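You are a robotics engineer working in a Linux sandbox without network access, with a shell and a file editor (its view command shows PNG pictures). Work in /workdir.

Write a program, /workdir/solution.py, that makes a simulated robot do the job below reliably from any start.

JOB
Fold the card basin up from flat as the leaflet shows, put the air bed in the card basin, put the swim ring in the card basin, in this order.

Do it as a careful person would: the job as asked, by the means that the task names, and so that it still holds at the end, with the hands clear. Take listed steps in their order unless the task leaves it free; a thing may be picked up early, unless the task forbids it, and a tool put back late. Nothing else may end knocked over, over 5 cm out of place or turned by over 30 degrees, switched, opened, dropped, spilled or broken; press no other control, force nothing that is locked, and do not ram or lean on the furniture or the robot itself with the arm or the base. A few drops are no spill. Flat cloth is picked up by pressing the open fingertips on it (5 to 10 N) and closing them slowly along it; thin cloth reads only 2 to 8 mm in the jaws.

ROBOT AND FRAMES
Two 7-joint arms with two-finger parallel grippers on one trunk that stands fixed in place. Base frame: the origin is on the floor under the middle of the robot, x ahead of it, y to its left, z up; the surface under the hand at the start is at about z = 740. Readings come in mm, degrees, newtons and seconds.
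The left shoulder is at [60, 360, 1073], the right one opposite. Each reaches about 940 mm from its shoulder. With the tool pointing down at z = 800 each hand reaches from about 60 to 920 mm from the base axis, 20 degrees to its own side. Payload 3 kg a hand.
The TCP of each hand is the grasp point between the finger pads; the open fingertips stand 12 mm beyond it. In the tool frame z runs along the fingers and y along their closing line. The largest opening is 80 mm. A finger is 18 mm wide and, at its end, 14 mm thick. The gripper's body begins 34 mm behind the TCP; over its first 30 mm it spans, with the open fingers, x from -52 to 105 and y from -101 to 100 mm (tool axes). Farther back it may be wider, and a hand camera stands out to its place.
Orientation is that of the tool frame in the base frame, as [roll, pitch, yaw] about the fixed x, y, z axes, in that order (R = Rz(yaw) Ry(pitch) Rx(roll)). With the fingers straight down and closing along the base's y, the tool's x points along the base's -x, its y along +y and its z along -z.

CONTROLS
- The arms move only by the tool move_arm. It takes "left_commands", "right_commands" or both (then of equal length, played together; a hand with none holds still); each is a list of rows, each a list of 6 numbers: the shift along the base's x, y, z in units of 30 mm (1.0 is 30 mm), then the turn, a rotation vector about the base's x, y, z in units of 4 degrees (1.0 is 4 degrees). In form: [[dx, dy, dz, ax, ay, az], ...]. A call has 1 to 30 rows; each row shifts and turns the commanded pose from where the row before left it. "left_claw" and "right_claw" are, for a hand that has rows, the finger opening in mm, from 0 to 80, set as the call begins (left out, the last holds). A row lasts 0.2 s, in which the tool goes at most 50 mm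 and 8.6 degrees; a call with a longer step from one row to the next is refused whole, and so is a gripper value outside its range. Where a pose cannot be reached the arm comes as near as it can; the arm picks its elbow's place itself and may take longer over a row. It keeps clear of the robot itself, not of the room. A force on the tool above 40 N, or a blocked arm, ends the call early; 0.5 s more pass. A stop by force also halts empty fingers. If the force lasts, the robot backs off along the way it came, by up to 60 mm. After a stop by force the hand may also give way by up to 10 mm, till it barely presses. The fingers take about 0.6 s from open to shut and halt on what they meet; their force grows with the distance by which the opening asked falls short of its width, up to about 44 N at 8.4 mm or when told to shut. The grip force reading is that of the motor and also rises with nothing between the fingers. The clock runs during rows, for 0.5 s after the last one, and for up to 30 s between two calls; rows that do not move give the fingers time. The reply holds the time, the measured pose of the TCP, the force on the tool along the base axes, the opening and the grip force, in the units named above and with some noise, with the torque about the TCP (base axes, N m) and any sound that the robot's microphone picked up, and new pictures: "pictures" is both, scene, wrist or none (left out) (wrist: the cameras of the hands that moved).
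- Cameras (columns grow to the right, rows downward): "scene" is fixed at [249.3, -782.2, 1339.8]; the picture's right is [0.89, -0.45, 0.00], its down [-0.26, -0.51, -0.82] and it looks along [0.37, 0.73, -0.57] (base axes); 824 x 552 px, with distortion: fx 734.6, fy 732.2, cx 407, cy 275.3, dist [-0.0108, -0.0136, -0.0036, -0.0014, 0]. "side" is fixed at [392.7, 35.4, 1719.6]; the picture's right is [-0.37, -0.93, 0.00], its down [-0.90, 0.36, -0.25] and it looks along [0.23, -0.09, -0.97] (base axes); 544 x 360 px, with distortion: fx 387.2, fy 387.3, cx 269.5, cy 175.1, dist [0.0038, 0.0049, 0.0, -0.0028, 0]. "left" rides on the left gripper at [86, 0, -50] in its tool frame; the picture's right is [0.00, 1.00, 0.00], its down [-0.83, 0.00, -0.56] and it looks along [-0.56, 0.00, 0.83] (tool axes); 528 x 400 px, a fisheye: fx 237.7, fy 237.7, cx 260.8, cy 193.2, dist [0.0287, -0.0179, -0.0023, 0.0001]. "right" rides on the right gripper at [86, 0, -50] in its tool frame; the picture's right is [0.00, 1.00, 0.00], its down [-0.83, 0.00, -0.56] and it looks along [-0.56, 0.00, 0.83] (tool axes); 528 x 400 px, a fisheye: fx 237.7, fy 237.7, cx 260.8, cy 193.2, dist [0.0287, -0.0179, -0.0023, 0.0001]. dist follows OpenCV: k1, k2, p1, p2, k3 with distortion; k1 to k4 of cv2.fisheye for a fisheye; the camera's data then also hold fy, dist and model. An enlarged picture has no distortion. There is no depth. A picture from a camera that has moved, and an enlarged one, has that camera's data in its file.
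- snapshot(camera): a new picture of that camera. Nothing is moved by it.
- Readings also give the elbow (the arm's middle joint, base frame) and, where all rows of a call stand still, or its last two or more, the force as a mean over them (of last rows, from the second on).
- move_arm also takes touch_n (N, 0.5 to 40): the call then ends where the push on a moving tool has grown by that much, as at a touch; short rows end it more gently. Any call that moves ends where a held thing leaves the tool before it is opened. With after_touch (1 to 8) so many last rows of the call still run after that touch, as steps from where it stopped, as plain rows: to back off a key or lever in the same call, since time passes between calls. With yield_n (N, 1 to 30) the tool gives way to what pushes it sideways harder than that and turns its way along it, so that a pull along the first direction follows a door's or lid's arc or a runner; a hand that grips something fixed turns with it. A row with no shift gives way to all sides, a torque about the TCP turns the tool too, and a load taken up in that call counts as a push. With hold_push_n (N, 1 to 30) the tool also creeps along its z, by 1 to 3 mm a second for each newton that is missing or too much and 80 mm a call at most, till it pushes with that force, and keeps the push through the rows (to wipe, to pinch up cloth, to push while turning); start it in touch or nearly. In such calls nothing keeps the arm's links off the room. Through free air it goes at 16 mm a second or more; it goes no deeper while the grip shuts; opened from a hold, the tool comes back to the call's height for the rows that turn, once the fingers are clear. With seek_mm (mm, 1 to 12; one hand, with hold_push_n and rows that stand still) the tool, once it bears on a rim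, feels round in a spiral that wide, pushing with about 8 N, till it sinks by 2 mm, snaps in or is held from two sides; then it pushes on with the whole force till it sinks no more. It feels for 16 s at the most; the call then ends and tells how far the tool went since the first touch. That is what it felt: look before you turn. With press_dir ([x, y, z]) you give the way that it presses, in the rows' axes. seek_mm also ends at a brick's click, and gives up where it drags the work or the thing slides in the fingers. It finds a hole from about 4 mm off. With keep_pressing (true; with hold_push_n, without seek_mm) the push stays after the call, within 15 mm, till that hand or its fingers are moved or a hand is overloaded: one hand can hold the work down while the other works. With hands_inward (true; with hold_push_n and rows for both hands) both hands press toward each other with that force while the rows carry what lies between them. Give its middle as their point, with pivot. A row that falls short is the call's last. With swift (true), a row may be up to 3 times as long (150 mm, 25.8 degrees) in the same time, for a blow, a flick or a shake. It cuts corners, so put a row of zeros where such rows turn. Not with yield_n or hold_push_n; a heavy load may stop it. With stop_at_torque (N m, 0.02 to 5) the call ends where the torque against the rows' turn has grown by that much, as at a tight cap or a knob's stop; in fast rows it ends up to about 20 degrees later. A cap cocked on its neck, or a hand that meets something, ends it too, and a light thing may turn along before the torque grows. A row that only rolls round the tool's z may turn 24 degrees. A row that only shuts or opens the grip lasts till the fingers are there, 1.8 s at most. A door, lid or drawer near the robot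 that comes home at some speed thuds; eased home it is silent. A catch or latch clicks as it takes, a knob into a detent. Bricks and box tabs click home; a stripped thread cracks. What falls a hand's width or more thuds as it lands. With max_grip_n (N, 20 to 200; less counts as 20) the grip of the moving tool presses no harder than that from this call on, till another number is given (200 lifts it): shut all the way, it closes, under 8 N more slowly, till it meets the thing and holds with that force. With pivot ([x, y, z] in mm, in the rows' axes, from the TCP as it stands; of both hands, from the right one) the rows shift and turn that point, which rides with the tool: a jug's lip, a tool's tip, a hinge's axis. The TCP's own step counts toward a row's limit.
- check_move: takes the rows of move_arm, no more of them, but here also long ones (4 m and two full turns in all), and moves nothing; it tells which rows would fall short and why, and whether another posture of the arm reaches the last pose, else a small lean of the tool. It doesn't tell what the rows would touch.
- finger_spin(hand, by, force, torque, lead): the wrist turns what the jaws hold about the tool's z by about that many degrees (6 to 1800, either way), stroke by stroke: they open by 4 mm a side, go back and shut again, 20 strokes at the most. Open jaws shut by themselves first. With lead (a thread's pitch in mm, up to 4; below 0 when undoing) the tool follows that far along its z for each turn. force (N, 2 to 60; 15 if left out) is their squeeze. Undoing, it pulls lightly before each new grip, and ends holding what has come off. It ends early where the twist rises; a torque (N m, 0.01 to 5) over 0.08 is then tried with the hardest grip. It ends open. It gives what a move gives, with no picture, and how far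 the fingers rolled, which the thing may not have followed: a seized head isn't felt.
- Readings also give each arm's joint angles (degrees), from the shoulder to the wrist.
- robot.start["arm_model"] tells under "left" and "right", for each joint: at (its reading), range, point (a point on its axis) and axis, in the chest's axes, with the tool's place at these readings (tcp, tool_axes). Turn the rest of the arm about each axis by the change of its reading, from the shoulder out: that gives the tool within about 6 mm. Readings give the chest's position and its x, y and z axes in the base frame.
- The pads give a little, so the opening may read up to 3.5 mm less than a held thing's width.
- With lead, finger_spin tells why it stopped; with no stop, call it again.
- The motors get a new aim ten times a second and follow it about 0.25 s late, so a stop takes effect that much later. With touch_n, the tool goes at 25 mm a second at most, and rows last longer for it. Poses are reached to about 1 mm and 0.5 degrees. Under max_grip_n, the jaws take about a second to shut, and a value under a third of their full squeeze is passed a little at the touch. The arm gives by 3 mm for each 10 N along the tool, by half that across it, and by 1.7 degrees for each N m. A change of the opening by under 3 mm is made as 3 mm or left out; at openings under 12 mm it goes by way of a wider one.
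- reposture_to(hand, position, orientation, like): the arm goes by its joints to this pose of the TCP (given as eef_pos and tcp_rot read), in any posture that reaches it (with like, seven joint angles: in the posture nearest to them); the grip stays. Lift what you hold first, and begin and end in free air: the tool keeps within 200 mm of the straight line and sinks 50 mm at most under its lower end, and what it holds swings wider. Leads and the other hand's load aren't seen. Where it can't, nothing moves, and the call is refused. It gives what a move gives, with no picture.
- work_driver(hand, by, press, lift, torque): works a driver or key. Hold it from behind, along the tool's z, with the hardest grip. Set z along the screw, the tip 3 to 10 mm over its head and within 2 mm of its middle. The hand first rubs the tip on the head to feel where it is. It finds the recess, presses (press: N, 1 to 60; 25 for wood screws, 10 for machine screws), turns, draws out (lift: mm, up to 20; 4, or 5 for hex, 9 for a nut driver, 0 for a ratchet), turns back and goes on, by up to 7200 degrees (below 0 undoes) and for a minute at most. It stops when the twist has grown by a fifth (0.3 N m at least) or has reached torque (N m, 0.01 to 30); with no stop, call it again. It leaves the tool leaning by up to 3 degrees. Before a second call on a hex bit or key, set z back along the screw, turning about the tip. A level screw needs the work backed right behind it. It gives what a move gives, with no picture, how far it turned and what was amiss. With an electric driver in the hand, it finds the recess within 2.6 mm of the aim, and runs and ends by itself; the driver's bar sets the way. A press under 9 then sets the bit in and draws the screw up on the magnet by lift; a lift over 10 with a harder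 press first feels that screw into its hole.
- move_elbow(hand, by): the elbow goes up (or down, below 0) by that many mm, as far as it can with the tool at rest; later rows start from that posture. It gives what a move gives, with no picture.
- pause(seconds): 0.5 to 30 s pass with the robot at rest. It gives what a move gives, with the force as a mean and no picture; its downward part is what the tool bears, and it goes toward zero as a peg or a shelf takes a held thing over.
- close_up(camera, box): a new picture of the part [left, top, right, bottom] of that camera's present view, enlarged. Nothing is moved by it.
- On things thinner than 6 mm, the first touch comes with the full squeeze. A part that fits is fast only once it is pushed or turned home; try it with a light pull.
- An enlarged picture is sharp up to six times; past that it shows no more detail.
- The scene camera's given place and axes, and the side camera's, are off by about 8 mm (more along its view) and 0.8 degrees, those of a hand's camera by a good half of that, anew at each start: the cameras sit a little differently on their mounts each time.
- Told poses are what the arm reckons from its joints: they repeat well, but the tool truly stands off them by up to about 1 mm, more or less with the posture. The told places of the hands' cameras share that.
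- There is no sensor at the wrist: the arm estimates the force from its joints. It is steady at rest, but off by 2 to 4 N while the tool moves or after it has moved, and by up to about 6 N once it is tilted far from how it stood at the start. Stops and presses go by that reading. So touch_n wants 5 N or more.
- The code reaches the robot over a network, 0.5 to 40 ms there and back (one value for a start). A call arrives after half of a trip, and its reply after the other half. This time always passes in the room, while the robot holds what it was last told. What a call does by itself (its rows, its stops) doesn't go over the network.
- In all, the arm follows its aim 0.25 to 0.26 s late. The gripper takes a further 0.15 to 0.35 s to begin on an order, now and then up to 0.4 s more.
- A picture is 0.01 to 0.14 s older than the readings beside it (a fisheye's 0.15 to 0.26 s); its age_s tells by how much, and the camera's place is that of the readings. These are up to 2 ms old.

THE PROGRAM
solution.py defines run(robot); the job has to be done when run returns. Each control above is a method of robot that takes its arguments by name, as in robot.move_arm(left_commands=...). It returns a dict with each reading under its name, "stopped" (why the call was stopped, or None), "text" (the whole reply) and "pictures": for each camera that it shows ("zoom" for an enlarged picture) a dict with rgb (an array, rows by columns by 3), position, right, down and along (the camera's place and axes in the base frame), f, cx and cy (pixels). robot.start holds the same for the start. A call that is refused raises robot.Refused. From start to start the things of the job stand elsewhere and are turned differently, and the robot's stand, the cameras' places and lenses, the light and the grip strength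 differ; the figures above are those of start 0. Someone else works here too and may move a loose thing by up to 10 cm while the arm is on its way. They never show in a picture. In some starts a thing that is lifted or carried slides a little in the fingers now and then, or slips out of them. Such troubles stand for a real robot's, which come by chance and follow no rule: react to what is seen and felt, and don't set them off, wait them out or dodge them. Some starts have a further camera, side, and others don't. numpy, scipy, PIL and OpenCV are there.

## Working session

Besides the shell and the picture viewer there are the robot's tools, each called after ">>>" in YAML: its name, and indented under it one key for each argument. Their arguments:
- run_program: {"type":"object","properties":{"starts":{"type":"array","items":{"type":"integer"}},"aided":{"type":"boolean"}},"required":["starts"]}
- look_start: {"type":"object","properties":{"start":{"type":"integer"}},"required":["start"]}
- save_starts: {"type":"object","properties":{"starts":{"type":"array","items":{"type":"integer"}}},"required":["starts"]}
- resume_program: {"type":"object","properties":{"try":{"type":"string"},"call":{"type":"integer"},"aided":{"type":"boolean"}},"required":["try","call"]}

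Start 0 reads:
t: 0.0
left_eef_pos: [617.6, 163.9, 1004.9]
left_tcp_rot: [180.0, 0.0, -179.9]
left_contact_force: [0.0, 0.0, 0.0]
left_torque: [0.0, 0.0, 0.0]
left_gripper_width: 80.0
left_grip_force: 0.1
left_joint angles: [16.1, 11.2, 3.4, 114.2, -0.8, 54.7, 20.0]
left_elbow: [195.2, 315.8, 1366.9]
right_eef_pos: [522.7, -323.5, 1077.9]
right_tcp_rot: [180.0, 0.0, -180.0]
right_contact_force: [0.0, 0.0, 0.0]
right_torque: [0.0, 0.0, 0.0]
right_gripper_width: 80.0
right_grip_force: 0.0
right_joint angles: [0.6, -14.6, 3.6, 133.7, 1.1, 60.8, 3.7]
right_elbow: [60.0, -354.7, 1399.9]
chest position: [-0.0, 0.1, 1073.1]
chest axes: [[1.0, 0.0, 0.0], [0.0, 1.0, 0.0], [0.0, 0.0, 1.0]]
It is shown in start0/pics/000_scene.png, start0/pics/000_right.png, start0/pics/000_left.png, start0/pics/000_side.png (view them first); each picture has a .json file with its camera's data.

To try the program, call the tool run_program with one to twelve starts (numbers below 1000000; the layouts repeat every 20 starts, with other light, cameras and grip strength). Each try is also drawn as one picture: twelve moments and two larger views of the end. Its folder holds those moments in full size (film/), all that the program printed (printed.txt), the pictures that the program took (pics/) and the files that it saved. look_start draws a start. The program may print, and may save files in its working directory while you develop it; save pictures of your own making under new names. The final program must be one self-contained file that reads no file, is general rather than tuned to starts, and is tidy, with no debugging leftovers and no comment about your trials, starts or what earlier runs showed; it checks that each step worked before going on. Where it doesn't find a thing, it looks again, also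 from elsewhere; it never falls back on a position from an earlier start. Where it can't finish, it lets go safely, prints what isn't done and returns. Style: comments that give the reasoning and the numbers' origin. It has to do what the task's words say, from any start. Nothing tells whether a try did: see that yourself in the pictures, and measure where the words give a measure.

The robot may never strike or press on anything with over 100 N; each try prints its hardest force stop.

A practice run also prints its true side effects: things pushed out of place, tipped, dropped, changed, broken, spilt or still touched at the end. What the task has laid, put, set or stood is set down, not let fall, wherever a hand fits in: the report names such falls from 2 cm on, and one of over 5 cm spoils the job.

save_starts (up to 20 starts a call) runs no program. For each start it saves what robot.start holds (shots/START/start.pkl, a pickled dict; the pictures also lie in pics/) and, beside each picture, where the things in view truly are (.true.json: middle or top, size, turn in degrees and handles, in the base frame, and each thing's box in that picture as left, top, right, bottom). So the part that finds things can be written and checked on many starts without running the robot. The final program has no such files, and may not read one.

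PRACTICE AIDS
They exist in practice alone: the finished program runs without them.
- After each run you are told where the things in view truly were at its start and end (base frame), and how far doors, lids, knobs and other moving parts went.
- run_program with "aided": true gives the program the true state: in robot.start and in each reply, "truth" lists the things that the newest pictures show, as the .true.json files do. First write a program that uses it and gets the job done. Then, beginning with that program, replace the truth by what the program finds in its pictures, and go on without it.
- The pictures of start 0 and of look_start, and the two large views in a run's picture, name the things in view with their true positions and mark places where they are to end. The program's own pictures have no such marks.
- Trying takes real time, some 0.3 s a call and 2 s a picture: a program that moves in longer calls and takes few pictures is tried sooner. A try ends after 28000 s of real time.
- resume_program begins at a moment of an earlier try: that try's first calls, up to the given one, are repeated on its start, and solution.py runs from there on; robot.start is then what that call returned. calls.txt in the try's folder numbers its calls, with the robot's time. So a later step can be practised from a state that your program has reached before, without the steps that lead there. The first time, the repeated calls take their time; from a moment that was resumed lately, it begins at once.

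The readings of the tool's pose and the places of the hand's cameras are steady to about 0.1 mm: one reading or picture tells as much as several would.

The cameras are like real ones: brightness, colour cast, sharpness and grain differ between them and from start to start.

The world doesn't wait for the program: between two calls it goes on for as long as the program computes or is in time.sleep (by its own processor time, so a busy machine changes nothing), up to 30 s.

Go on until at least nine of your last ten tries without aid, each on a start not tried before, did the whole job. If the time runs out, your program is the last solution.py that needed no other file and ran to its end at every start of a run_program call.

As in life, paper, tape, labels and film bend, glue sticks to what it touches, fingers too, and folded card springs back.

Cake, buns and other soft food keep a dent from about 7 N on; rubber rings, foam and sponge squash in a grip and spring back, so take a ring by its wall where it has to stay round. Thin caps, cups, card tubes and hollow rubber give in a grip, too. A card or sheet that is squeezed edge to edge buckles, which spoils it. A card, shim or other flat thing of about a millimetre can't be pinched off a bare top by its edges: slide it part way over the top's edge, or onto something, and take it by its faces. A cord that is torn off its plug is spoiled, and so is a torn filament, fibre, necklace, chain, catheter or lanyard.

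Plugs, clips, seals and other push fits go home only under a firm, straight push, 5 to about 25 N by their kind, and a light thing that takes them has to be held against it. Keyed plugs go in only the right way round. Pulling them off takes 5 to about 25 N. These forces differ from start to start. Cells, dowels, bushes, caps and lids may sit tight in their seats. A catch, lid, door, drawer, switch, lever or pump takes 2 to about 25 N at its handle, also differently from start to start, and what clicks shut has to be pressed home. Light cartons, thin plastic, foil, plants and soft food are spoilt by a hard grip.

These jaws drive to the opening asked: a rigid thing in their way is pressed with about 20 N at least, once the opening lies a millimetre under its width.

```bash
cd /workdir; ls -laR . | head -50; cat start0/pics/*.json; nproc; free -g; python3 -V; pip list 2>/dev/null
```

```text
.:
total 16
drwxr-xr-x  4 agent agent 4096 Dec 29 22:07 .
drwxr-xr-x 22 root  root  4096 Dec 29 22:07 ..
drwxr-xr-x  2 agent agent 4096 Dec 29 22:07 pics
drwxr-xr-x  3 agent agent 4096 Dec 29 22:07 start0

./pics:
total 8
drwxr-xr-x 2 agent agent 4096 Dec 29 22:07 .
drwxr-xr-x 4 agent agent 4096 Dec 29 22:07 ..

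./start0:
total 12
drwxr-xr-x 3 agent agent 4096 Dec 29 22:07 .
drwxr-xr-x 4 agent agent 4096 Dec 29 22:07 ..
drwxr-xr-x 2 agent agent 4096 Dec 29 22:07 pics

./start0/pics:
total 1640
drwxr-xr-x 2 agent agent   4096 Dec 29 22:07 .
drwxr-xr-x 3 agent agent   4096 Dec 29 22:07 ..
-rw-r--r-- 1 agent agent    265 Jan  1  1970 000_left.json
-rw-r--r-- 1 agent agent 269478 Jan  1  1970 000_left.png
-rw-r--r-- 1 agent agent    272 Jan  1  1970 000_right.json
-rw-r--r-- 1 agent agent 344134 Jan  1  1970 000_right.png
-rw-r--r-- 1 agent agent    274 Jan  1  1970 000_scene.json
-rw-r--r-- 1 agent agent 714967 Jan  1  1970 000_scene.png
-rw-r--r-- 1 agent agent    271 Jan  1  1970 000_side.json
-rw-r--r-- 1 agent agent 319206 Jan  1  1970 000_side.png
{"position": [531.8, 163.3, 1055.8], "right": [0.0, 1.0, 0.0007], "down": [0.8271, -0.0004, 0.562], "along": [0.562, 0.0006, -0.8271], "f": 237.7, "cx": 260.8, "cy": 193.2, "fy": 237.7, "dist": [0.0287, -0.0179, -0.0023, 0.0001], "model": "fisheye", "age_s": 0.164}{"position": [436.6, -323.1, 1127.2], "right": [0.0018, 1.0, 0.0009], "down": [0.8265, -0.0019, 0.5629], "along": [0.5629, -0.0003, -0.8265], "f": 237.7, "cx": 260.8, "cy": 193.2, "fy": 237.7, "dist": [0.0287, -0.0179, -0.0023, 0.0001], "model": "fisheye", "age_s": 0.181}{"position": [249.3, -782.2, 1339.8], "right": [0.891, -0.454, 0.0], "down": [-0.2574, -0.5051, -0.8238], "along": [0.374, 0.734, -0.5669], "f": 734.6, "cx": 407.0, "cy": 275.3, "fy": 732.2, "dist": [-0.0108, -0.0136, -0.0036, -0.0014, 0], "model": "radial", "age_s": 0.015}{"position": [392.7, 35.4, 1719.6], "right": [-0.3669, -0.9303, 0.0], "down": [-0.9012, 0.3554, -0.2479], "along": [0.2306, -0.0909, -0.9688], "f": 387.2, "cx": 269.5, "cy": 175.1, "fy": 387.3, "dist": [0.0038, 0.0049, 0.0, -0.0028, 0], "model":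 "radial", "age_s": 0.038}2
               total        used        free      shared  buff/cache   available
Mem:               3           0           3           0           0           3
Swap:              0           0           0
Python 3.13.15
```

View /workdir/start0/pics/000_scene.png

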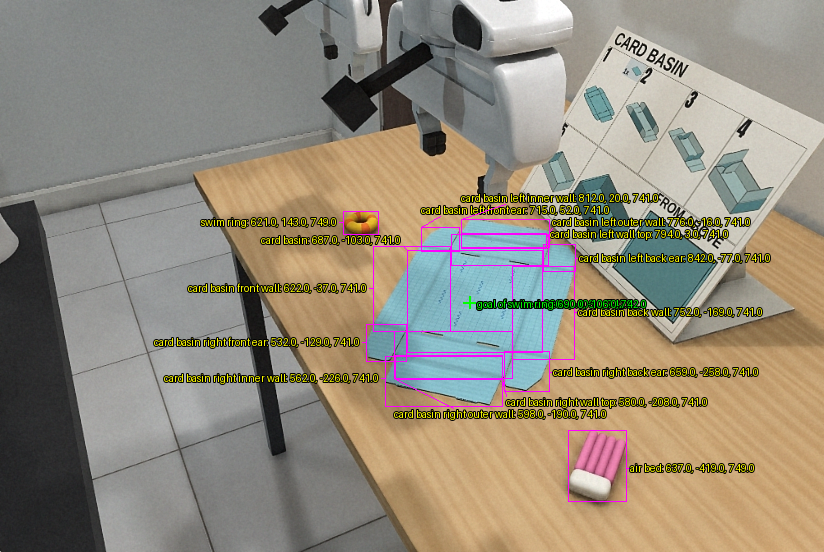

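View /workdir/start0/pics/000_right.png

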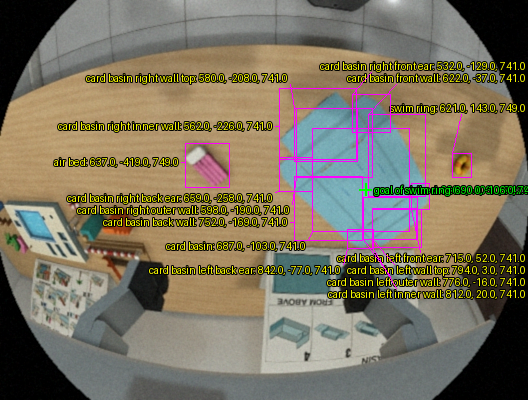

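View /workdir/start0/pics/000_left.png

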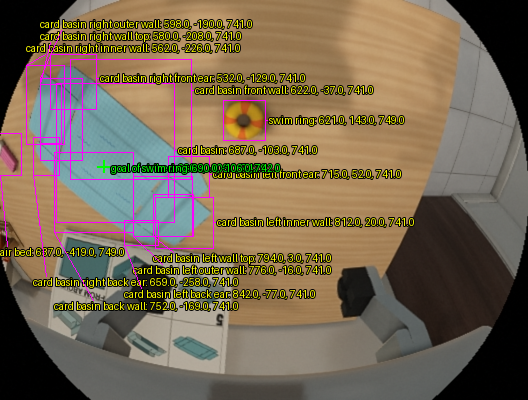

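View /workdir/start0/pics/000_side.png

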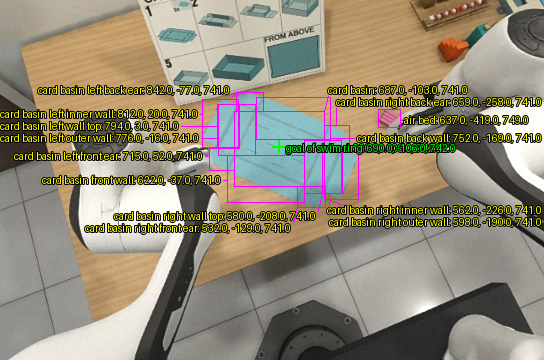

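>>> save_starts:
  starts: [0,1,2,3,4,5,6,7,8,9,10,11,12,13,14,15,16,17,18,19]

```text
shots/0: start.pkl, pics/000_scene.true.json, pics/000_right.true.json, pics/000_left.true.json, pics/000_side.true.json
shots/1: start.pkl, pics/000_scene.true.json, pics/000_right.true.json, pics/000_left.true.json, pics/000_side.true.json
shots/2: start.pkl, pics/000_scene.true.json, pics/000_right.true.json, pics/000_left.true.json, pics/000_side.true.json
shots/3: start.pkl, pics/000_scene.true.json, pics/000_right.true.json, pics/000_left.true.json, pics/000_side.true.json
shots/4: start.pkl, pics/000_scene.true.json, pics/000_right.true.json, pics/000_left.true.json, pics/000_side.true.json
shots/5: start.pkl, pics/000_scene.true.json, pics/000_right.true.json, pics/000_left.true.json, pics/000_side.true.json
shots/6: start.pkl, pics/000_scene.true.json, pics/000_right.true.json, pics/000_left.true.json, pics/000_side.true.json
shots/7: start.pkl, pics/000_scene.true.json, pics/000_right.true.json, pics/000_left.true.json, pics/000_side.true.json
shots/8: start.pkl, pics/000_scene.true.json, pics/000_right.true.json, pics/000_left.true.json, pics/000_side.true.json
shots/9: start.pkl, pics/000_scene.true.json, pics/000_right.true.json, pics/000_left.true.json, pics/000_side.true.json
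shots/10: start.pkl, pics/000_scene.true.json, pics/000_right.true.json, pics/000_left.true.json, pics/000_side.true.json
shots/11: start.pkl, pics/000_scene.true.json, pics/000_right.true.json, pics/000_left.true.json, pics/000_side.true.json
shots/12: start.pkl, pics/000_scene.true.json, pics/000_right.true.json, pics/000_left.true.json, pics/000_side.true.json
shots/13: start.pkl, pics/000_scene.true.json, pics/000_right.true.json, pics/000_left.true.json, pics/000_side.true.json
shots/14: start.pkl, pics/000_scene.true.json, pics/000_right.true.json, pics/000_left.true.json, pics/000_side.true.json
shots/15: start.pkl, pics/000_scene.true.json, pics/000_right.true.json, pics/000_left.true.json, pics/000_side.true.json
shots/16: start.pkl, pics/000_scene.true.json, pics/000_right.true.json, pics/000_left.true.json, pics/000_side.true.json
shots/17: start.pkl, pics/000_scene.true.json, pics/000_right.true.json, pics/000_left.true.json, pics/000_side.true.json
shots/18: start.pkl, pics/000_scene.true.json, pics/000_right.true.json, pics/000_left.true.json, pics/000_side.true.json
shots/19: start.pkl, pics/000_scene.true.json, pics/000_right.true.json, pics/000_left.true.json, pics/000_side.true.json
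```

```bash
cd /workdir; ls -R shots/0; cat shots/0/pics/000_scene.true.json; python3 -c "
import pickle
d=pickle.load(open('shots/0/start.pkl','rb'))
for k,v in d.items():
    if k=='pictures':
        for c,p in v.items(): print(c,{a:(b if a!='rgb' else b.shape) for a,b in p.items()})
    else: print(k,':',v)
"; python3 -c "
import numpy, scipy, cv2, PIL
print(numpy.__version__, scipy.__version__, cv2.__version__, PIL.__version__)
import importlib
for m in ['matplotlib','mujoco','sklearn','skimage','torch']:
    try: importlib.import_module(m); print(m,'ok')
    except Exception as e: print(m,'no')
"
```

```text
shots/0:
pics
start.pkl

shots/0/pics:
000_left.json
000_left.png
000_left.true.json
000_right.json
000_right.png
000_right.true.json
000_scene.json
000_scene.png
000_scene.true.json
000_side.json
000_side.png
000_side.true.json
{"time_s": 0.0, "things": [{"name": "card basin", "centre": [687.0, -103.0, 741.0], "size": [201.0, 137.0, 2.0], "yaw": -135.0, "tilt": 0, "foot_top_z": [740.0, 742.0], "box": [407, 250, 542, 352]}, {"name": "air bed", "centre": [637.0, -419.0, 749.0], "size": [40.0, 82.0, 18.0], "yaw": 126.0, "tilt": 0, "foot_top_z": [740.0, 758.0], "box": [568, 430, 626, 501]}, {"name": "card basin", "top": [690.0, -106.0, 742.0], "size": [162.0, 111.0], "yaw": -135.0}, {"name": "swim ring", "centre": [621.0, 143.0, 749.0], "size": [54.0, 54.0, 18.0], "yaw": -82.0, "tilt": 0, "foot_top_z": [740.0, 758.0], "box": [343, 211, 378, 234]}, {"name": "card basin left front ear", "centre": [715.0, 52.0, 741.0], "handles": [[736.0, 67.0, 741.0]], "moves": "turns", "axis": [0.7, -0.71, 0.0], "pivot": [692.0, 32.0, 741.0], "now": 0.0, "shut_open": [90.0, 0.0], "box": [421, 227, 459, 251]}, {"name": "card basin front wall", "centre": [622.0, -37.0, 741.0], "moves":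 "turns", "axis": [0.71, 0.7, 0.0], "pivot": [639.0, -54.0, 741.0], "now": 0.0, "shut_open": [90.0, 0.0], "box": [373, 246, 450, 331]}, {"name": "card basin right inner wall", "centre": [562.0, -226.0, 741.0], "handles": [[551.0, -237.0, 741.0]], "moves": "turns", "axis": [-0.7, 0.71, 0.0], "pivot": [578.0, -210.0, 741.0], "now": 0.0, "shut_open": [90.0, 0.0], "box": [385, 356, 502, 406]}, {"name": "card basin left wall top", "centre": [794.0, 3.0, 741.0], "moves": "turns", "axis": [0.7, -0.71, 0.0], "pivot": [792.0, 1.0, 741.0], "now": 0.0, "shut_open": [90.0, 0.0], "box": [461, 233, 546, 248]}, {"name": "card basin left outer wall", "centre": [776.0, -16.0, 741.0], "moves": "turns", "axis": [0.7, -0.71, 0.0], "pivot": [759.0, -32.0, 741.0], "now": 0.0, "shut_open": [90.0, 0.0], "box": [451, 234, 548, 265]}, {"name": "card basin left inner wall", "centre": [812.0, 20.0, 741.0], "handles": [[823.0, 31.0, 741.0]], "moves": "turns", "axis": [0.7, -0.71, 0.0], "pivot": [796.0, 4.0, 741.0], "now": 0.0, "shut_open": [90.0, 0.0], "box": [461, 219, 549, 247]}, {"name": "card basin right wall top", "centre": [580.0, -208.0, 741.0], "moves": "turns", "axis": [-0.7, 0.71, 0.0], "pivot": [582.0, -207.0, 741.0], "now": 0.0, "shut_open": [90.0, 0.0], "box": [395, 355, 502, 379]}, {"name": "card basin right back ear", "centre": [659.0, -258.0, 741.0], "handles": [[637.0, -273.0, 741.0]], "moves": "turns", "axis": [-0.7, 0.71, 0.0], "pivot": [682.0, -238.0, 741.0], "now": 0.0, "shut_open": [90.0, 0.0], "box": [504, 351, 549, 391]}, {"name": "card basin right outer wall", "centre": [598.0, -190.0, 741.0], "moves": "turns", "axis": [-0.7, 0.71, 0.0], "pivot": [615.0, -174.0, 741.0], "now": 0.0, "shut_open": [90.0, 0.0], "box": [394, 331, 512, 378]}, {"name": "card basin right front ear",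 "centre": [532.0, -129.0, 741.0], "handles": [[516.0, -150.0, 741.0]], "moves": "turns", "axis": [-0.7, 0.71, 0.0], "pivot": [552.0, -106.0, 741.0], "now": 0.0, "shut_open": [90.0, 0.0], "box": [366, 324, 406, 361]}, {"name": "card basin left back ear", "centre": [842.0, -77.0, 741.0], "handles": [[858.0, -56.0, 741.0]], "moves": "turns", "axis": [0.7, -0.71, 0.0], "pivot": [822.0, -100.0, 741.0], "now": 0.0, "shut_open": [90.0, 0.0], "box": [543, 244, 575, 271]}, {"name": "card basin back wall", "centre": [752.0, -169.0, 741.0], "moves": "turns", "axis": [-0.71, -0.7, 0.0], "pivot": [735.0, -152.0, 741.0], "now": -0.0, "shut_open": [90.0, 0.0], "box": [512, 266, 574, 359]}]}stopped : None
text : t: 0.0
left_eef_pos: [617.6, 163.9, 1004.9]
left_tcp_rot: [180.0, 0.0, -179.9]
left_contact_force: [0.0, 0.0, 0.0]
left_torque: [0.0, 0.0, 0.0]
left_gripper_width: 80.0
left_grip_force: 0.1
left_joint angles: [16.1, 11.2, 3.4, 114.2, -0.8, 54.7, 20.0]
left_elbow: [195.2, 315.8, 1366.9]
right_eef_pos: [522.7, -323.5, 1077.9]
right_tcp_rot: [180.0, 0.0, -180.0]
right_contact_force: [0.0, 0.0, 0.0]
right_torque: [0.0, 0.0, 0.0]
right_gripper_width: 80.0
right_grip_force: 0.0
right_joint angles: [0.6, -14.6, 3.6, 133.7, 1.1, 60.8, 3.7]
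right_elbow: [60.0, -354.7, 1399.9]
chest position: [-0.0, 0.1, 1073.1]
chest axes: [[1.0, 0.0, 0.0], [0.0, 1.0, 0.0], [0.0, 0.0, 1.0]]
t : 0.0
left_eef_pos : [617.6, 163.9, 1004.9]
left_tcp_rot : [180.0, 0.0, -179.9]
left_contact_force : [0.0, 0.0, 0.0]
left_torque : [0.0, 0.0, 0.0]
left_gripper_width : 80.0
left_grip_force : 0.1
left_joint angles : [16.1, 11.2, 3.4, 114.2, -0.8, 54.7, 20.0]
left_elbow : [195.2, 315.8, 1366.9]
right_eef_pos : [522.7, -323.5, 1077.9]
right_tcp_rot : [180.0, 0.0, -180.0]
right_contact_force : [0.0, 0.0, 0.0]
right_torque : [0.0, 0.0, 0.0]
right_gripper_width : 80.0
right_grip_force : 0.0
right_joint angles : [0.6, -14.6, 3.6, 133.7, 1.1, 60.8, 3.7]
right_elbow : [60.0, -354.7, 1399.9]
chest position : [-0.0, 0.1, 1073.1]
chest axes : [[1.0, 0.0, 0.0], [0.0, 1.0, 0.0], [0.0, 0.0, 1.0]]
scene {'position': array([ 249.3, -782.2, 1339.8]), 'right': array([ 0.891, -0.454,  0.   ]), 'down': array([-0.2574, -0.5051, -0.8238]), 'along': array([ 0.374 ,  0.734 , -0.5669]), 'f': 734.6, 'cx': 407.0, 'cy': 275.3, 'fy': 732.2, 'dist': array([-0.0108, -0.0136, -0.0036, -0.0014,  0.    ]), 'model': 'radial', 'age_s': 0.015, 'rgb': (552, 824, 3)}
right {'position': array([ 436.6, -323.1, 1127.2]), 'right': array([1.8e-03, 1.0e+00, 9.0e-04]), 'down': array([ 0.8265, -0.0019,  0.5629]), 'along': array([ 5.629e-01, -3.000e-04, -8.265e-01]), 'f': 237.7, 'cx': 260.8, 'cy': 193.2, 'fy': 237.7, 'dist': array([ 0.0287, -0.0179, -0.0023,  0.0001]), 'model': 'fisheye', 'age_s': 0.181, 'rgb': (400, 528, 3)}
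left {'position': array([ 531.8,  163.3, 1055.8]), 'right': array([0.e+00, 1.e+00, 7.e-04]), 'down': array([ 8.271e-01, -4.000e-04,  5.620e-01]), 'along': array([ 5.620e-01,  6.000e-04, -8.271e-01]), 'f': 237.7, 'cx': 260.8, 'cy': 193.2, 'fy': 237.7, 'dist': array([ 0.0287, -0.0179, -0.0023,  0.0001]), 'model': 'fisheye', 'age_s': 0.164, 'rgb': (400, 528, 3)}
side {'position': array([ 392.7,   35.4, 1719.6]), 'right': array([-0.3669, -0.9303,  0.    ]), 'down': array([-0.9012,  0.3554, -0.2479]), 'along': array([ 0.2306, -0.0909, -0.9688]), 'f': 387.2, 'cx': 269.5, 'cy': 175.1, 'fy': 387.3, 'dist': array([ 0.0038,  0.0049,  0.    , -0.0028,  0.    ]), 'model': 'radial', 'age_s': 0.038, 'rgb': (360, 544, 3)}
arm_model : {'left': {'at': [16.07, 11.2, 3.44, 114.16, -0.83, 54.67, 19.99], 'range': [[-164.0, 164.0], [-99.0, 99.0], [-164.0, 164.0], [6.0, 174.0], [-164.0, 164.0], [-33.0, 179.0], [-209.0, 119.0]], 'point': [[60.0, 360.0, 0.0], [60.0, 360.0, 0.0], [119.0, 343.0, 310.0], [195.3, 315.9, 294.0], [535.0, 194.0, 139.1], [535.0, 194.0, 139.1], [617.7, 164.0, 32.1]], 'axis': [[0.0, 0.0, -1.0], [0.2768, 0.9609, 0.0], [-0.1867, 0.0538, -0.9809], [0.3329, 0.9429, -0.0117], [-0.7669, 0.278, 0.5784], [0.3409, 0.9401, 0.0002], [0.0002, -0.0003, 1.0]], 'slides': [False, False, False, False, False, False, False], 'tcp': [617.7, 164.1, -67.9], 'tool_axes': [[-1.0, -0.001, 0.0002], [-0.001, 1.0, 0.0003], [-0.0002, 0.0003, -1.0]]}, 'right': {'at': [0.65, -14.55, 3.64, 133.66, 1.09, 60.82, 3.68], 'range': [[-164.0, 164.0], [-99.0, 99.0], [-164.0, 164.0], [6.0, 174.0], [-164.0, 164.0], [-33.0, 179.0], [-209.0, 119.0]], 'point': [[60.0, -360.0, 0.0], [60.0, -360.0, 0.0], [-19.4, -360.9, 305.9], [60.2, -354.8, 326.6], [434.9, -329.3, 211.6], [434.9, -329.3, 211.6], [522.8, -323.6, 104.7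]], 'axis': [[0.0, 0.0, 1.0], [-0.0113, 0.9999, 0.0], [-0.2512, -0.0028, 0.9679], [-0.0727, 0.9972, -0.0159], [0.8717, 0.0558, -0.4869], [-0.0635, 0.998, 0.0006], [0.0007, 0.0007, -1.0]], 'slides': [False, False, False, False, False, False, False], 'tcp': [522.9, -323.6, 4.7], 'tool_axes': [[-1.0, 0.0007, -0.0007], [0.0007, 1.0, 0.0007], [0.0007, 0.0007, -1.0]]}}
2.3.5 1.16.1 4.12.0 12.3.0
matplotlib no
mujoco ok
sklearn no
skimage no
torch no
```

```bash
cd /workdir; mkdir -p tmp; cat > tmp/sheet.py <<'E'
import pickle, json, numpy as np, cv2
ims=[]
for s in range(20):
    d=pickle.load(open(f'shots/{s}/start.pkl','rb'))
    im=d['pictures']['scene']['rgb'][:,:,::-1].copy()
    cv2.putText(im,str(s),(10,40),0,1.3,(0,0,255),3)
    ims.append(im)
    th={}
    for c in d['pictures']:
        for t in json.load(open(f'shots/{s}/pics/000_{c}.true.json'))['things']:
            th[(t['name'],'top' in t)]=t
    print(s,list(d['pictures']),d['pictures']['scene']['rgb'].shape, d['pictures']['scene']['position'], d['left_eef_pos'],d['right_eef_pos'],d['chest position'])
    for (n,top),t in th.items():
        if 'size' in t: print('    ',n,t.get('centre',t.get('top')),t['size'],t['yaw'])
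for k in range(0,20,4):
    r=[cv2.resize(i,(824,552)) for i in ims[k:k+4]]
    cv2.imwrite(f'tmp/sheet{k//4}.png',np.vstack([np.hstack(r[:2]),np.hstack(r[2:])]))
E
python3 tmp/sheet.py
```

```text
0 ['scene', 'right', 'left', 'side'] (552, 824, 3) [ 249.3 -782.2 1339.8] [617.6, 163.9, 1004.9] [522.7, -323.5, 1077.9] [-0.0, 0.1, 1073.1]
     card basin [687.0, -103.0, 741.0] [201.0, 137.0, 2.0] -135.0
     air bed [637.0, -419.0, 749.0] [40.0, 82.0, 18.0] 126.0
     card basin [690.0, -106.0, 742.0] [162.0, 111.0] -135.0
     swim ring [621.0, 143.0, 749.0] [54.0, 54.0, 18.0] -82.0
1 ['scene', 'right', 'left', 'side'] (552, 824, 3) [ 203.9 -779.5 1354.3] [482.7, 48.8, 982.9] [518.4, -373.1, 1027.9] [0.0, 0.2, 1073.1]
     card basin [516.0, -136.0, 741.0] [201.0, 137.0, 2.0] 108.0
     air bed [545.0, -416.0, 749.0] [40.0, 82.0, 18.0] 168.0
     card basin [513.0, -137.0, 742.0] [162.0, 111.0] 108.0
     swim ring [525.0, 131.0, 749.0] [54.0, 54.0, 18.0] -93.0
2 ['scene', 'right', 'left', 'side'] (552, 824, 3) [ 911.7  530.  1513.2] [511.8, 191.1, 1058.0] [436.7, -283.7, 1000.6] [0.1, 0.1, 1073.2]
     card basin [615.0, -84.0, 741.0] [201.0, 137.0, 2.0] -155.0
     air bed [629.0, -306.0, 749.0] [40.0, 82.0, 18.0] -117.0
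     card basin [616.0, -88.0, 742.0] [162.0, 111.0] -155.0
     swim ring [654.0, 296.0, 749.0] [54.0, 54.0, 18.0] -113.0
3 ['scene', 'right', 'left', 'side'] (552, 824, 3) [1004.6 -423.5 1482.4] [584.5, 205.0, 1057.6] [523.8, -312.5, 981.9] [0.0, 0.0, 1073.0]
     card basin [568.0, -106.0, 741.0] [201.0, 137.0, 2.0] 92.0
     air bed [601.0, -362.0, 749.0] [40.0, 82.0, 18.0] 178.0
     card basin [565.0, -106.0, 742.0] [162.0, 111.0] 92.0
     swim ring [513.0, 273.0, 749.0] [54.0, 54.0, 18.0] -103.0
     tower staircase [675.0, -550.0, 775.0] [32.0, 56.0, 70.0] -90.0
4 ['scene', 'right', 'left', 'side'] (552, 824, 3) [ 653.6  766.4 1318.1] [567.7, 267.0, 1046.1] [608.7, -240.4, 997.9] [0.1, 0.2, 1073.0]
     card basin [603.0, -6.0, 741.0] [201.0, 137.0, 2.0] -52.0
     air bed [629.0, -254.0, 749.0] [40.0, 82.0, 18.0] -47.0
     card basin [606.0, -4.0, 742.0] [162.0, 111.0] -52.0
     swim ring [662.0, 351.0, 749.0] [54.0, 54.0, 18.0] -108.0
     tower staircase [775.0, -500.0, 775.0] [32.0, 56.0, 70.0] -90.0
5 ['scene', 'right', 'left', 'side'] (552, 824, 3) [1028.6 -848.9 1751.4] [640.4, 140.0, 990.0] [522.7, -372.2, 1021.3] [-0.1, -0.1, 1073.0]
     card basin [648.0, -113.0, 741.0] [201.0, 137.0, 2.0] -57.0
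     air bed [564.0, -360.0, 749.0] [40.0, 82.0, 18.0] -71.0
     card basin [652.0, -111.0, 742.0] [162.0, 111.0] -57.0
     swim ring [587.0, 233.0, 749.0] [54.0, 54.0, 18.0] -116.0
     tower staircase [725.0, -550.0, 775.0] [32.0, 56.0, 70.0] -90.0
6 ['scene', 'right', 'left', 'side'] (552, 824, 3) [ 206.7 -590.9 1331.2] [478.2, 250.2, 1015.0] [565.5, -168.4, 1061.2] [-0.1, 0.0, 1072.9]
     card basin [556.0, 53.0, 741.0] [201.0, 137.0, 2.0] 92.0
     air bed [515.0, -232.0, 749.0] [40.0, 82.0, 18.0] 132.0
     card basin [552.0, 53.0, 742.0] [162.0, 111.0] 92.0
     swim ring [576.0, 360.0, 749.0] [54.0, 54.0, 18.0] -67.0
7 ['scene', 'right', 'left', 'side'] (552, 824, 3) [1056.7 -546.  1886.8] [633.1, 265.3, 1010.2] [521.1, -212.7, 997.0] [-0.1, -0.0, 1073.0]
     card basin [626.0, 11.0, 741.0] [201.0, 137.0, 2.0] 107.0
     air bed [619.0, -314.0, 749.0] [40.0, 82.0, 18.0] 54.0
     card basin [622.0, 10.0, 742.0] [162.0, 111.0] 107.0
     swim ring [615.0, 313.0, 749.0] [54.0, 54.0, 18.0] -58.0
8 ['scene', 'right', 'left', 'side'] (552, 824, 3) [ 925.8 -423.3 1584.4] [612.9, 122.7, 1073.3] [442.3, -284.7, 999.3] [-0.1, 0.1, 1073.1]
     card basin [586.0, -117.0, 741.0] [201.0, 137.0, 2.0] -82.0
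     air bed [667.0, -374.0, 749.0] [40.0, 82.0, 18.0] 164.0
     card basin [590.0, -116.0, 742.0] [162.0, 111.0] -82.0
     swim ring [665.0, 217.0, 749.0] [54.0, 54.0, 18.0] -96.0
9 ['scene', 'right', 'left', 'side'] (552, 824, 3) [ 134.1  993.9 1495.6] [450.8, 246.8, 1072.0] [645.5, -229.4, 1075.8] [0.1, -0.0, 1073.3]
     card basin [642.0, 93.0, 741.0] [201.0, 137.0, 2.0] -91.0
     air bed [570.0, -267.0, 749.0] [40.0, 82.0, 18.0] -13.0
     card basin [646.0, 93.0, 742.0] [162.0, 111.0] -91.0
     swim ring [638.0, 349.0, 749.0] [54.0, 54.0, 18.0] -92.0
     tower staircase [725.0, -500.0, 775.0] [32.0, 56.0, 70.0] -90.0
10 ['scene', 'right', 'left', 'side'] (552, 824, 3) [  169.7 -1016.7  1637. ] [479.6, 74.9, 1023.8] [525.4, -268.9, 1080.5] [0.0, -0.0, 1072.9]
     card basin [598.0, -95.0, 741.0] [201.0, 137.0, 2.0] -71.0
     air bed [577.0, -402.0, 749.0] [40.0, 82.0, 18.0] -116.0
     card basin [601.0, -94.0, 742.0] [162.0, 111.0] -71.0
     swim ring [535.0, 185.0, 749.0] [54.0, 54.0, 18.0] -75.0
11 ['scene', 'right', 'left', 'side'] (552, 824, 3) [ -39.8 -209.2 1580.1] [504.1, 326.9, 1061.2] [622.5, -150.8, 1035.4] [0.2, -0.0, 1072.9]
     card basin [484.0, 42.0, 741.0] [201.0, 137.0, 2.0] -94.0
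     air bed [462.0, -224.0, 749.0] [40.0, 82.0, 18.0] -39.0
     card basin [488.0, 42.0, 742.0] [162.0, 111.0] -94.0
     swim ring [461.0, 389.0, 749.0] [54.0, 54.0, 18.0] -113.0
     card basin leaflet [730.0, 42.0, 873.0] [420.0, 193.0, 265.0] -107.0
12 ['scene', 'right', 'left', 'side'] (552, 824, 3) [  347.1 -1079.1  1597. ] [536.1, 116.3, 1072.0] [582.0, -359.2, 1034.4] [0.1, 0.0, 1073.2]
     card basin [646.0, -175.0, 741.0] [201.0, 137.0, 2.0] -115.0
     air bed [682.0, -455.0, 749.0] [40.0, 82.0, 18.0] -157.0
     card basin [650.0, -177.0, 742.0] [162.0, 111.0] -115.0
     swim ring [676.0, 191.0, 749.0] [54.0, 54.0, 18.0] -54.0
     tower staircase [775.0, -650.0, 775.0] [32.0, 56.0, 70.0] -90.0
13 ['scene', 'right', 'left', 'side'] (552, 824, 3) [ 892.7 -582.5 1537.8] [655.8, 130.7, 1039.5] [549.8, -275.1, 1061.7] [-0.2, 0.1, 1073.0]
     card basin [613.0, -105.0, 741.0] [201.0, 137.0, 2.0] 44.0
     air bed [694.0, -391.0, 749.0] [40.0, 82.0, 18.0] 180.0
     card basin [610.0, -102.0, 742.0] [162.0, 111.0] 44.0
     swim ring [652.0, 183.0, 749.0] [54.0, 54.0, 18.0] -121.0
14 ['scene', 'right', 'left', 'side'] (552, 824, 3) [  375.7 -1166.5  1531.3] [407.1, 53.9, 1069.4] [514.5, -366.5, 1063.6] [-0.0, -0.1, 1073.1]
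     card basin [587.0, -91.0, 741.0] [201.0, 137.0, 2.0] 89.0
     air bed [606.0, -420.0, 749.0] [40.0, 82.0, 18.0] -4.0
     card basin [583.0, -91.0, 742.0] [162.0, 111.0] 89.0
     swim ring [623.0, 167.0, 749.0] [54.0, 54.0, 18.0] -88.0
15 ['scene', 'right', 'left', 'side'] (552, 824, 3) [ 175.   568.6 1363.6] [674.9, 143.0, 1011.9] [474.1, -371.1, 1007.1] [0.0, 0.1, 1073.1]
     card basin [541.0, -100.0, 741.0] [201.0, 137.0, 2.0] -106.0
     air bed [524.0, -408.0, 749.0] [40.0, 82.0, 18.0] -74.0
     card basin [545.0, -101.0, 742.0] [162.0, 111.0] -106.0
     swim ring [545.0, 237.0, 749.0] [54.0, 54.0, 18.0] -88.0
     tower staircase [675.0, -600.0, 775.0] [32.0, 56.0, 70.0] -90.0
16 ['scene', 'right', 'left', 'side'] (552, 824, 3) [ 747.4 -505.6 1556.2] [574.9, 274.4, 1033.2] [488.6, -270.3, 983.0] [-0.0, 0.1, 1073.2]
     card basin [576.0, -58.0, 741.0] [201.0, 137.0, 2.0] -84.0
     air bed [497.0, -294.0, 749.0] [40.0, 82.0, 18.0] -83.0
     card basin [580.0, -58.0, 742.0] [162.0, 111.0] -84.0
     swim ring [532.0, 343.0, 749.0] [54.0, 54.0, 18.0] -87.0
     tower staircase [675.0, -500.0, 775.0] [32.0, 56.0, 70.0] -90.0
17 ['scene', 'right', 'left', 'side'] (552, 824, 3) [ 515.3  759.  1394.3] [497.9, 262.3, 1030.3] [527.1, -174.2, 978.6] [-0.1, 0.2, 1072.9]
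     card basin [541.0, 8.0, 741.0] [201.0, 137.0, 2.0] 50.0
     air bed [623.0, -210.0, 749.0] [40.0, 82.0, 18.0] 155.0
     card basin [538.0, 11.0, 742.0] [162.0, 111.0] 50.0
     swim ring [571.0, 335.0, 749.0] [54.0, 54.0, 18.0] -59.0
18 ['scene', 'right', 'left', 'side'] (552, 824, 3) [ 416.1 -636.3 1419.4] [545.7, 318.4, 1079.5] [535.8, -193.8, 1027.7] [-0.0, 0.1, 1073.1]
     card basin [506.0, -2.0, 741.0] [201.0, 137.0, 2.0] 130.0
     air bed [566.0, -251.0, 749.0] [40.0, 82.0, 18.0] 140.0
     card basin [503.0, -4.0, 742.0] [162.0, 111.0] 130.0
     swim ring [532.0, 357.0, 749.0] [54.0, 54.0, 18.0] -103.0
     tower staircase [675.0, -450.0, 775.0] [32.0, 56.0, 70.0] -90.0
19 ['scene', 'right', 'left', 'side'] (552, 824, 3) [ 929.5  326.6 1577.6] [532.5, 136.2, 1011.7] [594.1, -358.0, 1017.6] [0.1, 0.0, 1073.0]
     card basin [572.0, -54.0, 741.0] [201.0, 137.0, 2.0] -71.0
     air bed [640.0, -287.0, 749.0] [40.0, 82.0, 18.0] 135.0
     card basin [576.0, -53.0, 742.0] [162.0, 111.0] -71.0
     swim ring [628.0, 300.0, 749.0] [54.0, 54.0, 18.0] -109.0
     tower staircase [725.0, -500.0, 775.0] [32.0, 56.0, 70.0] -90.0
```

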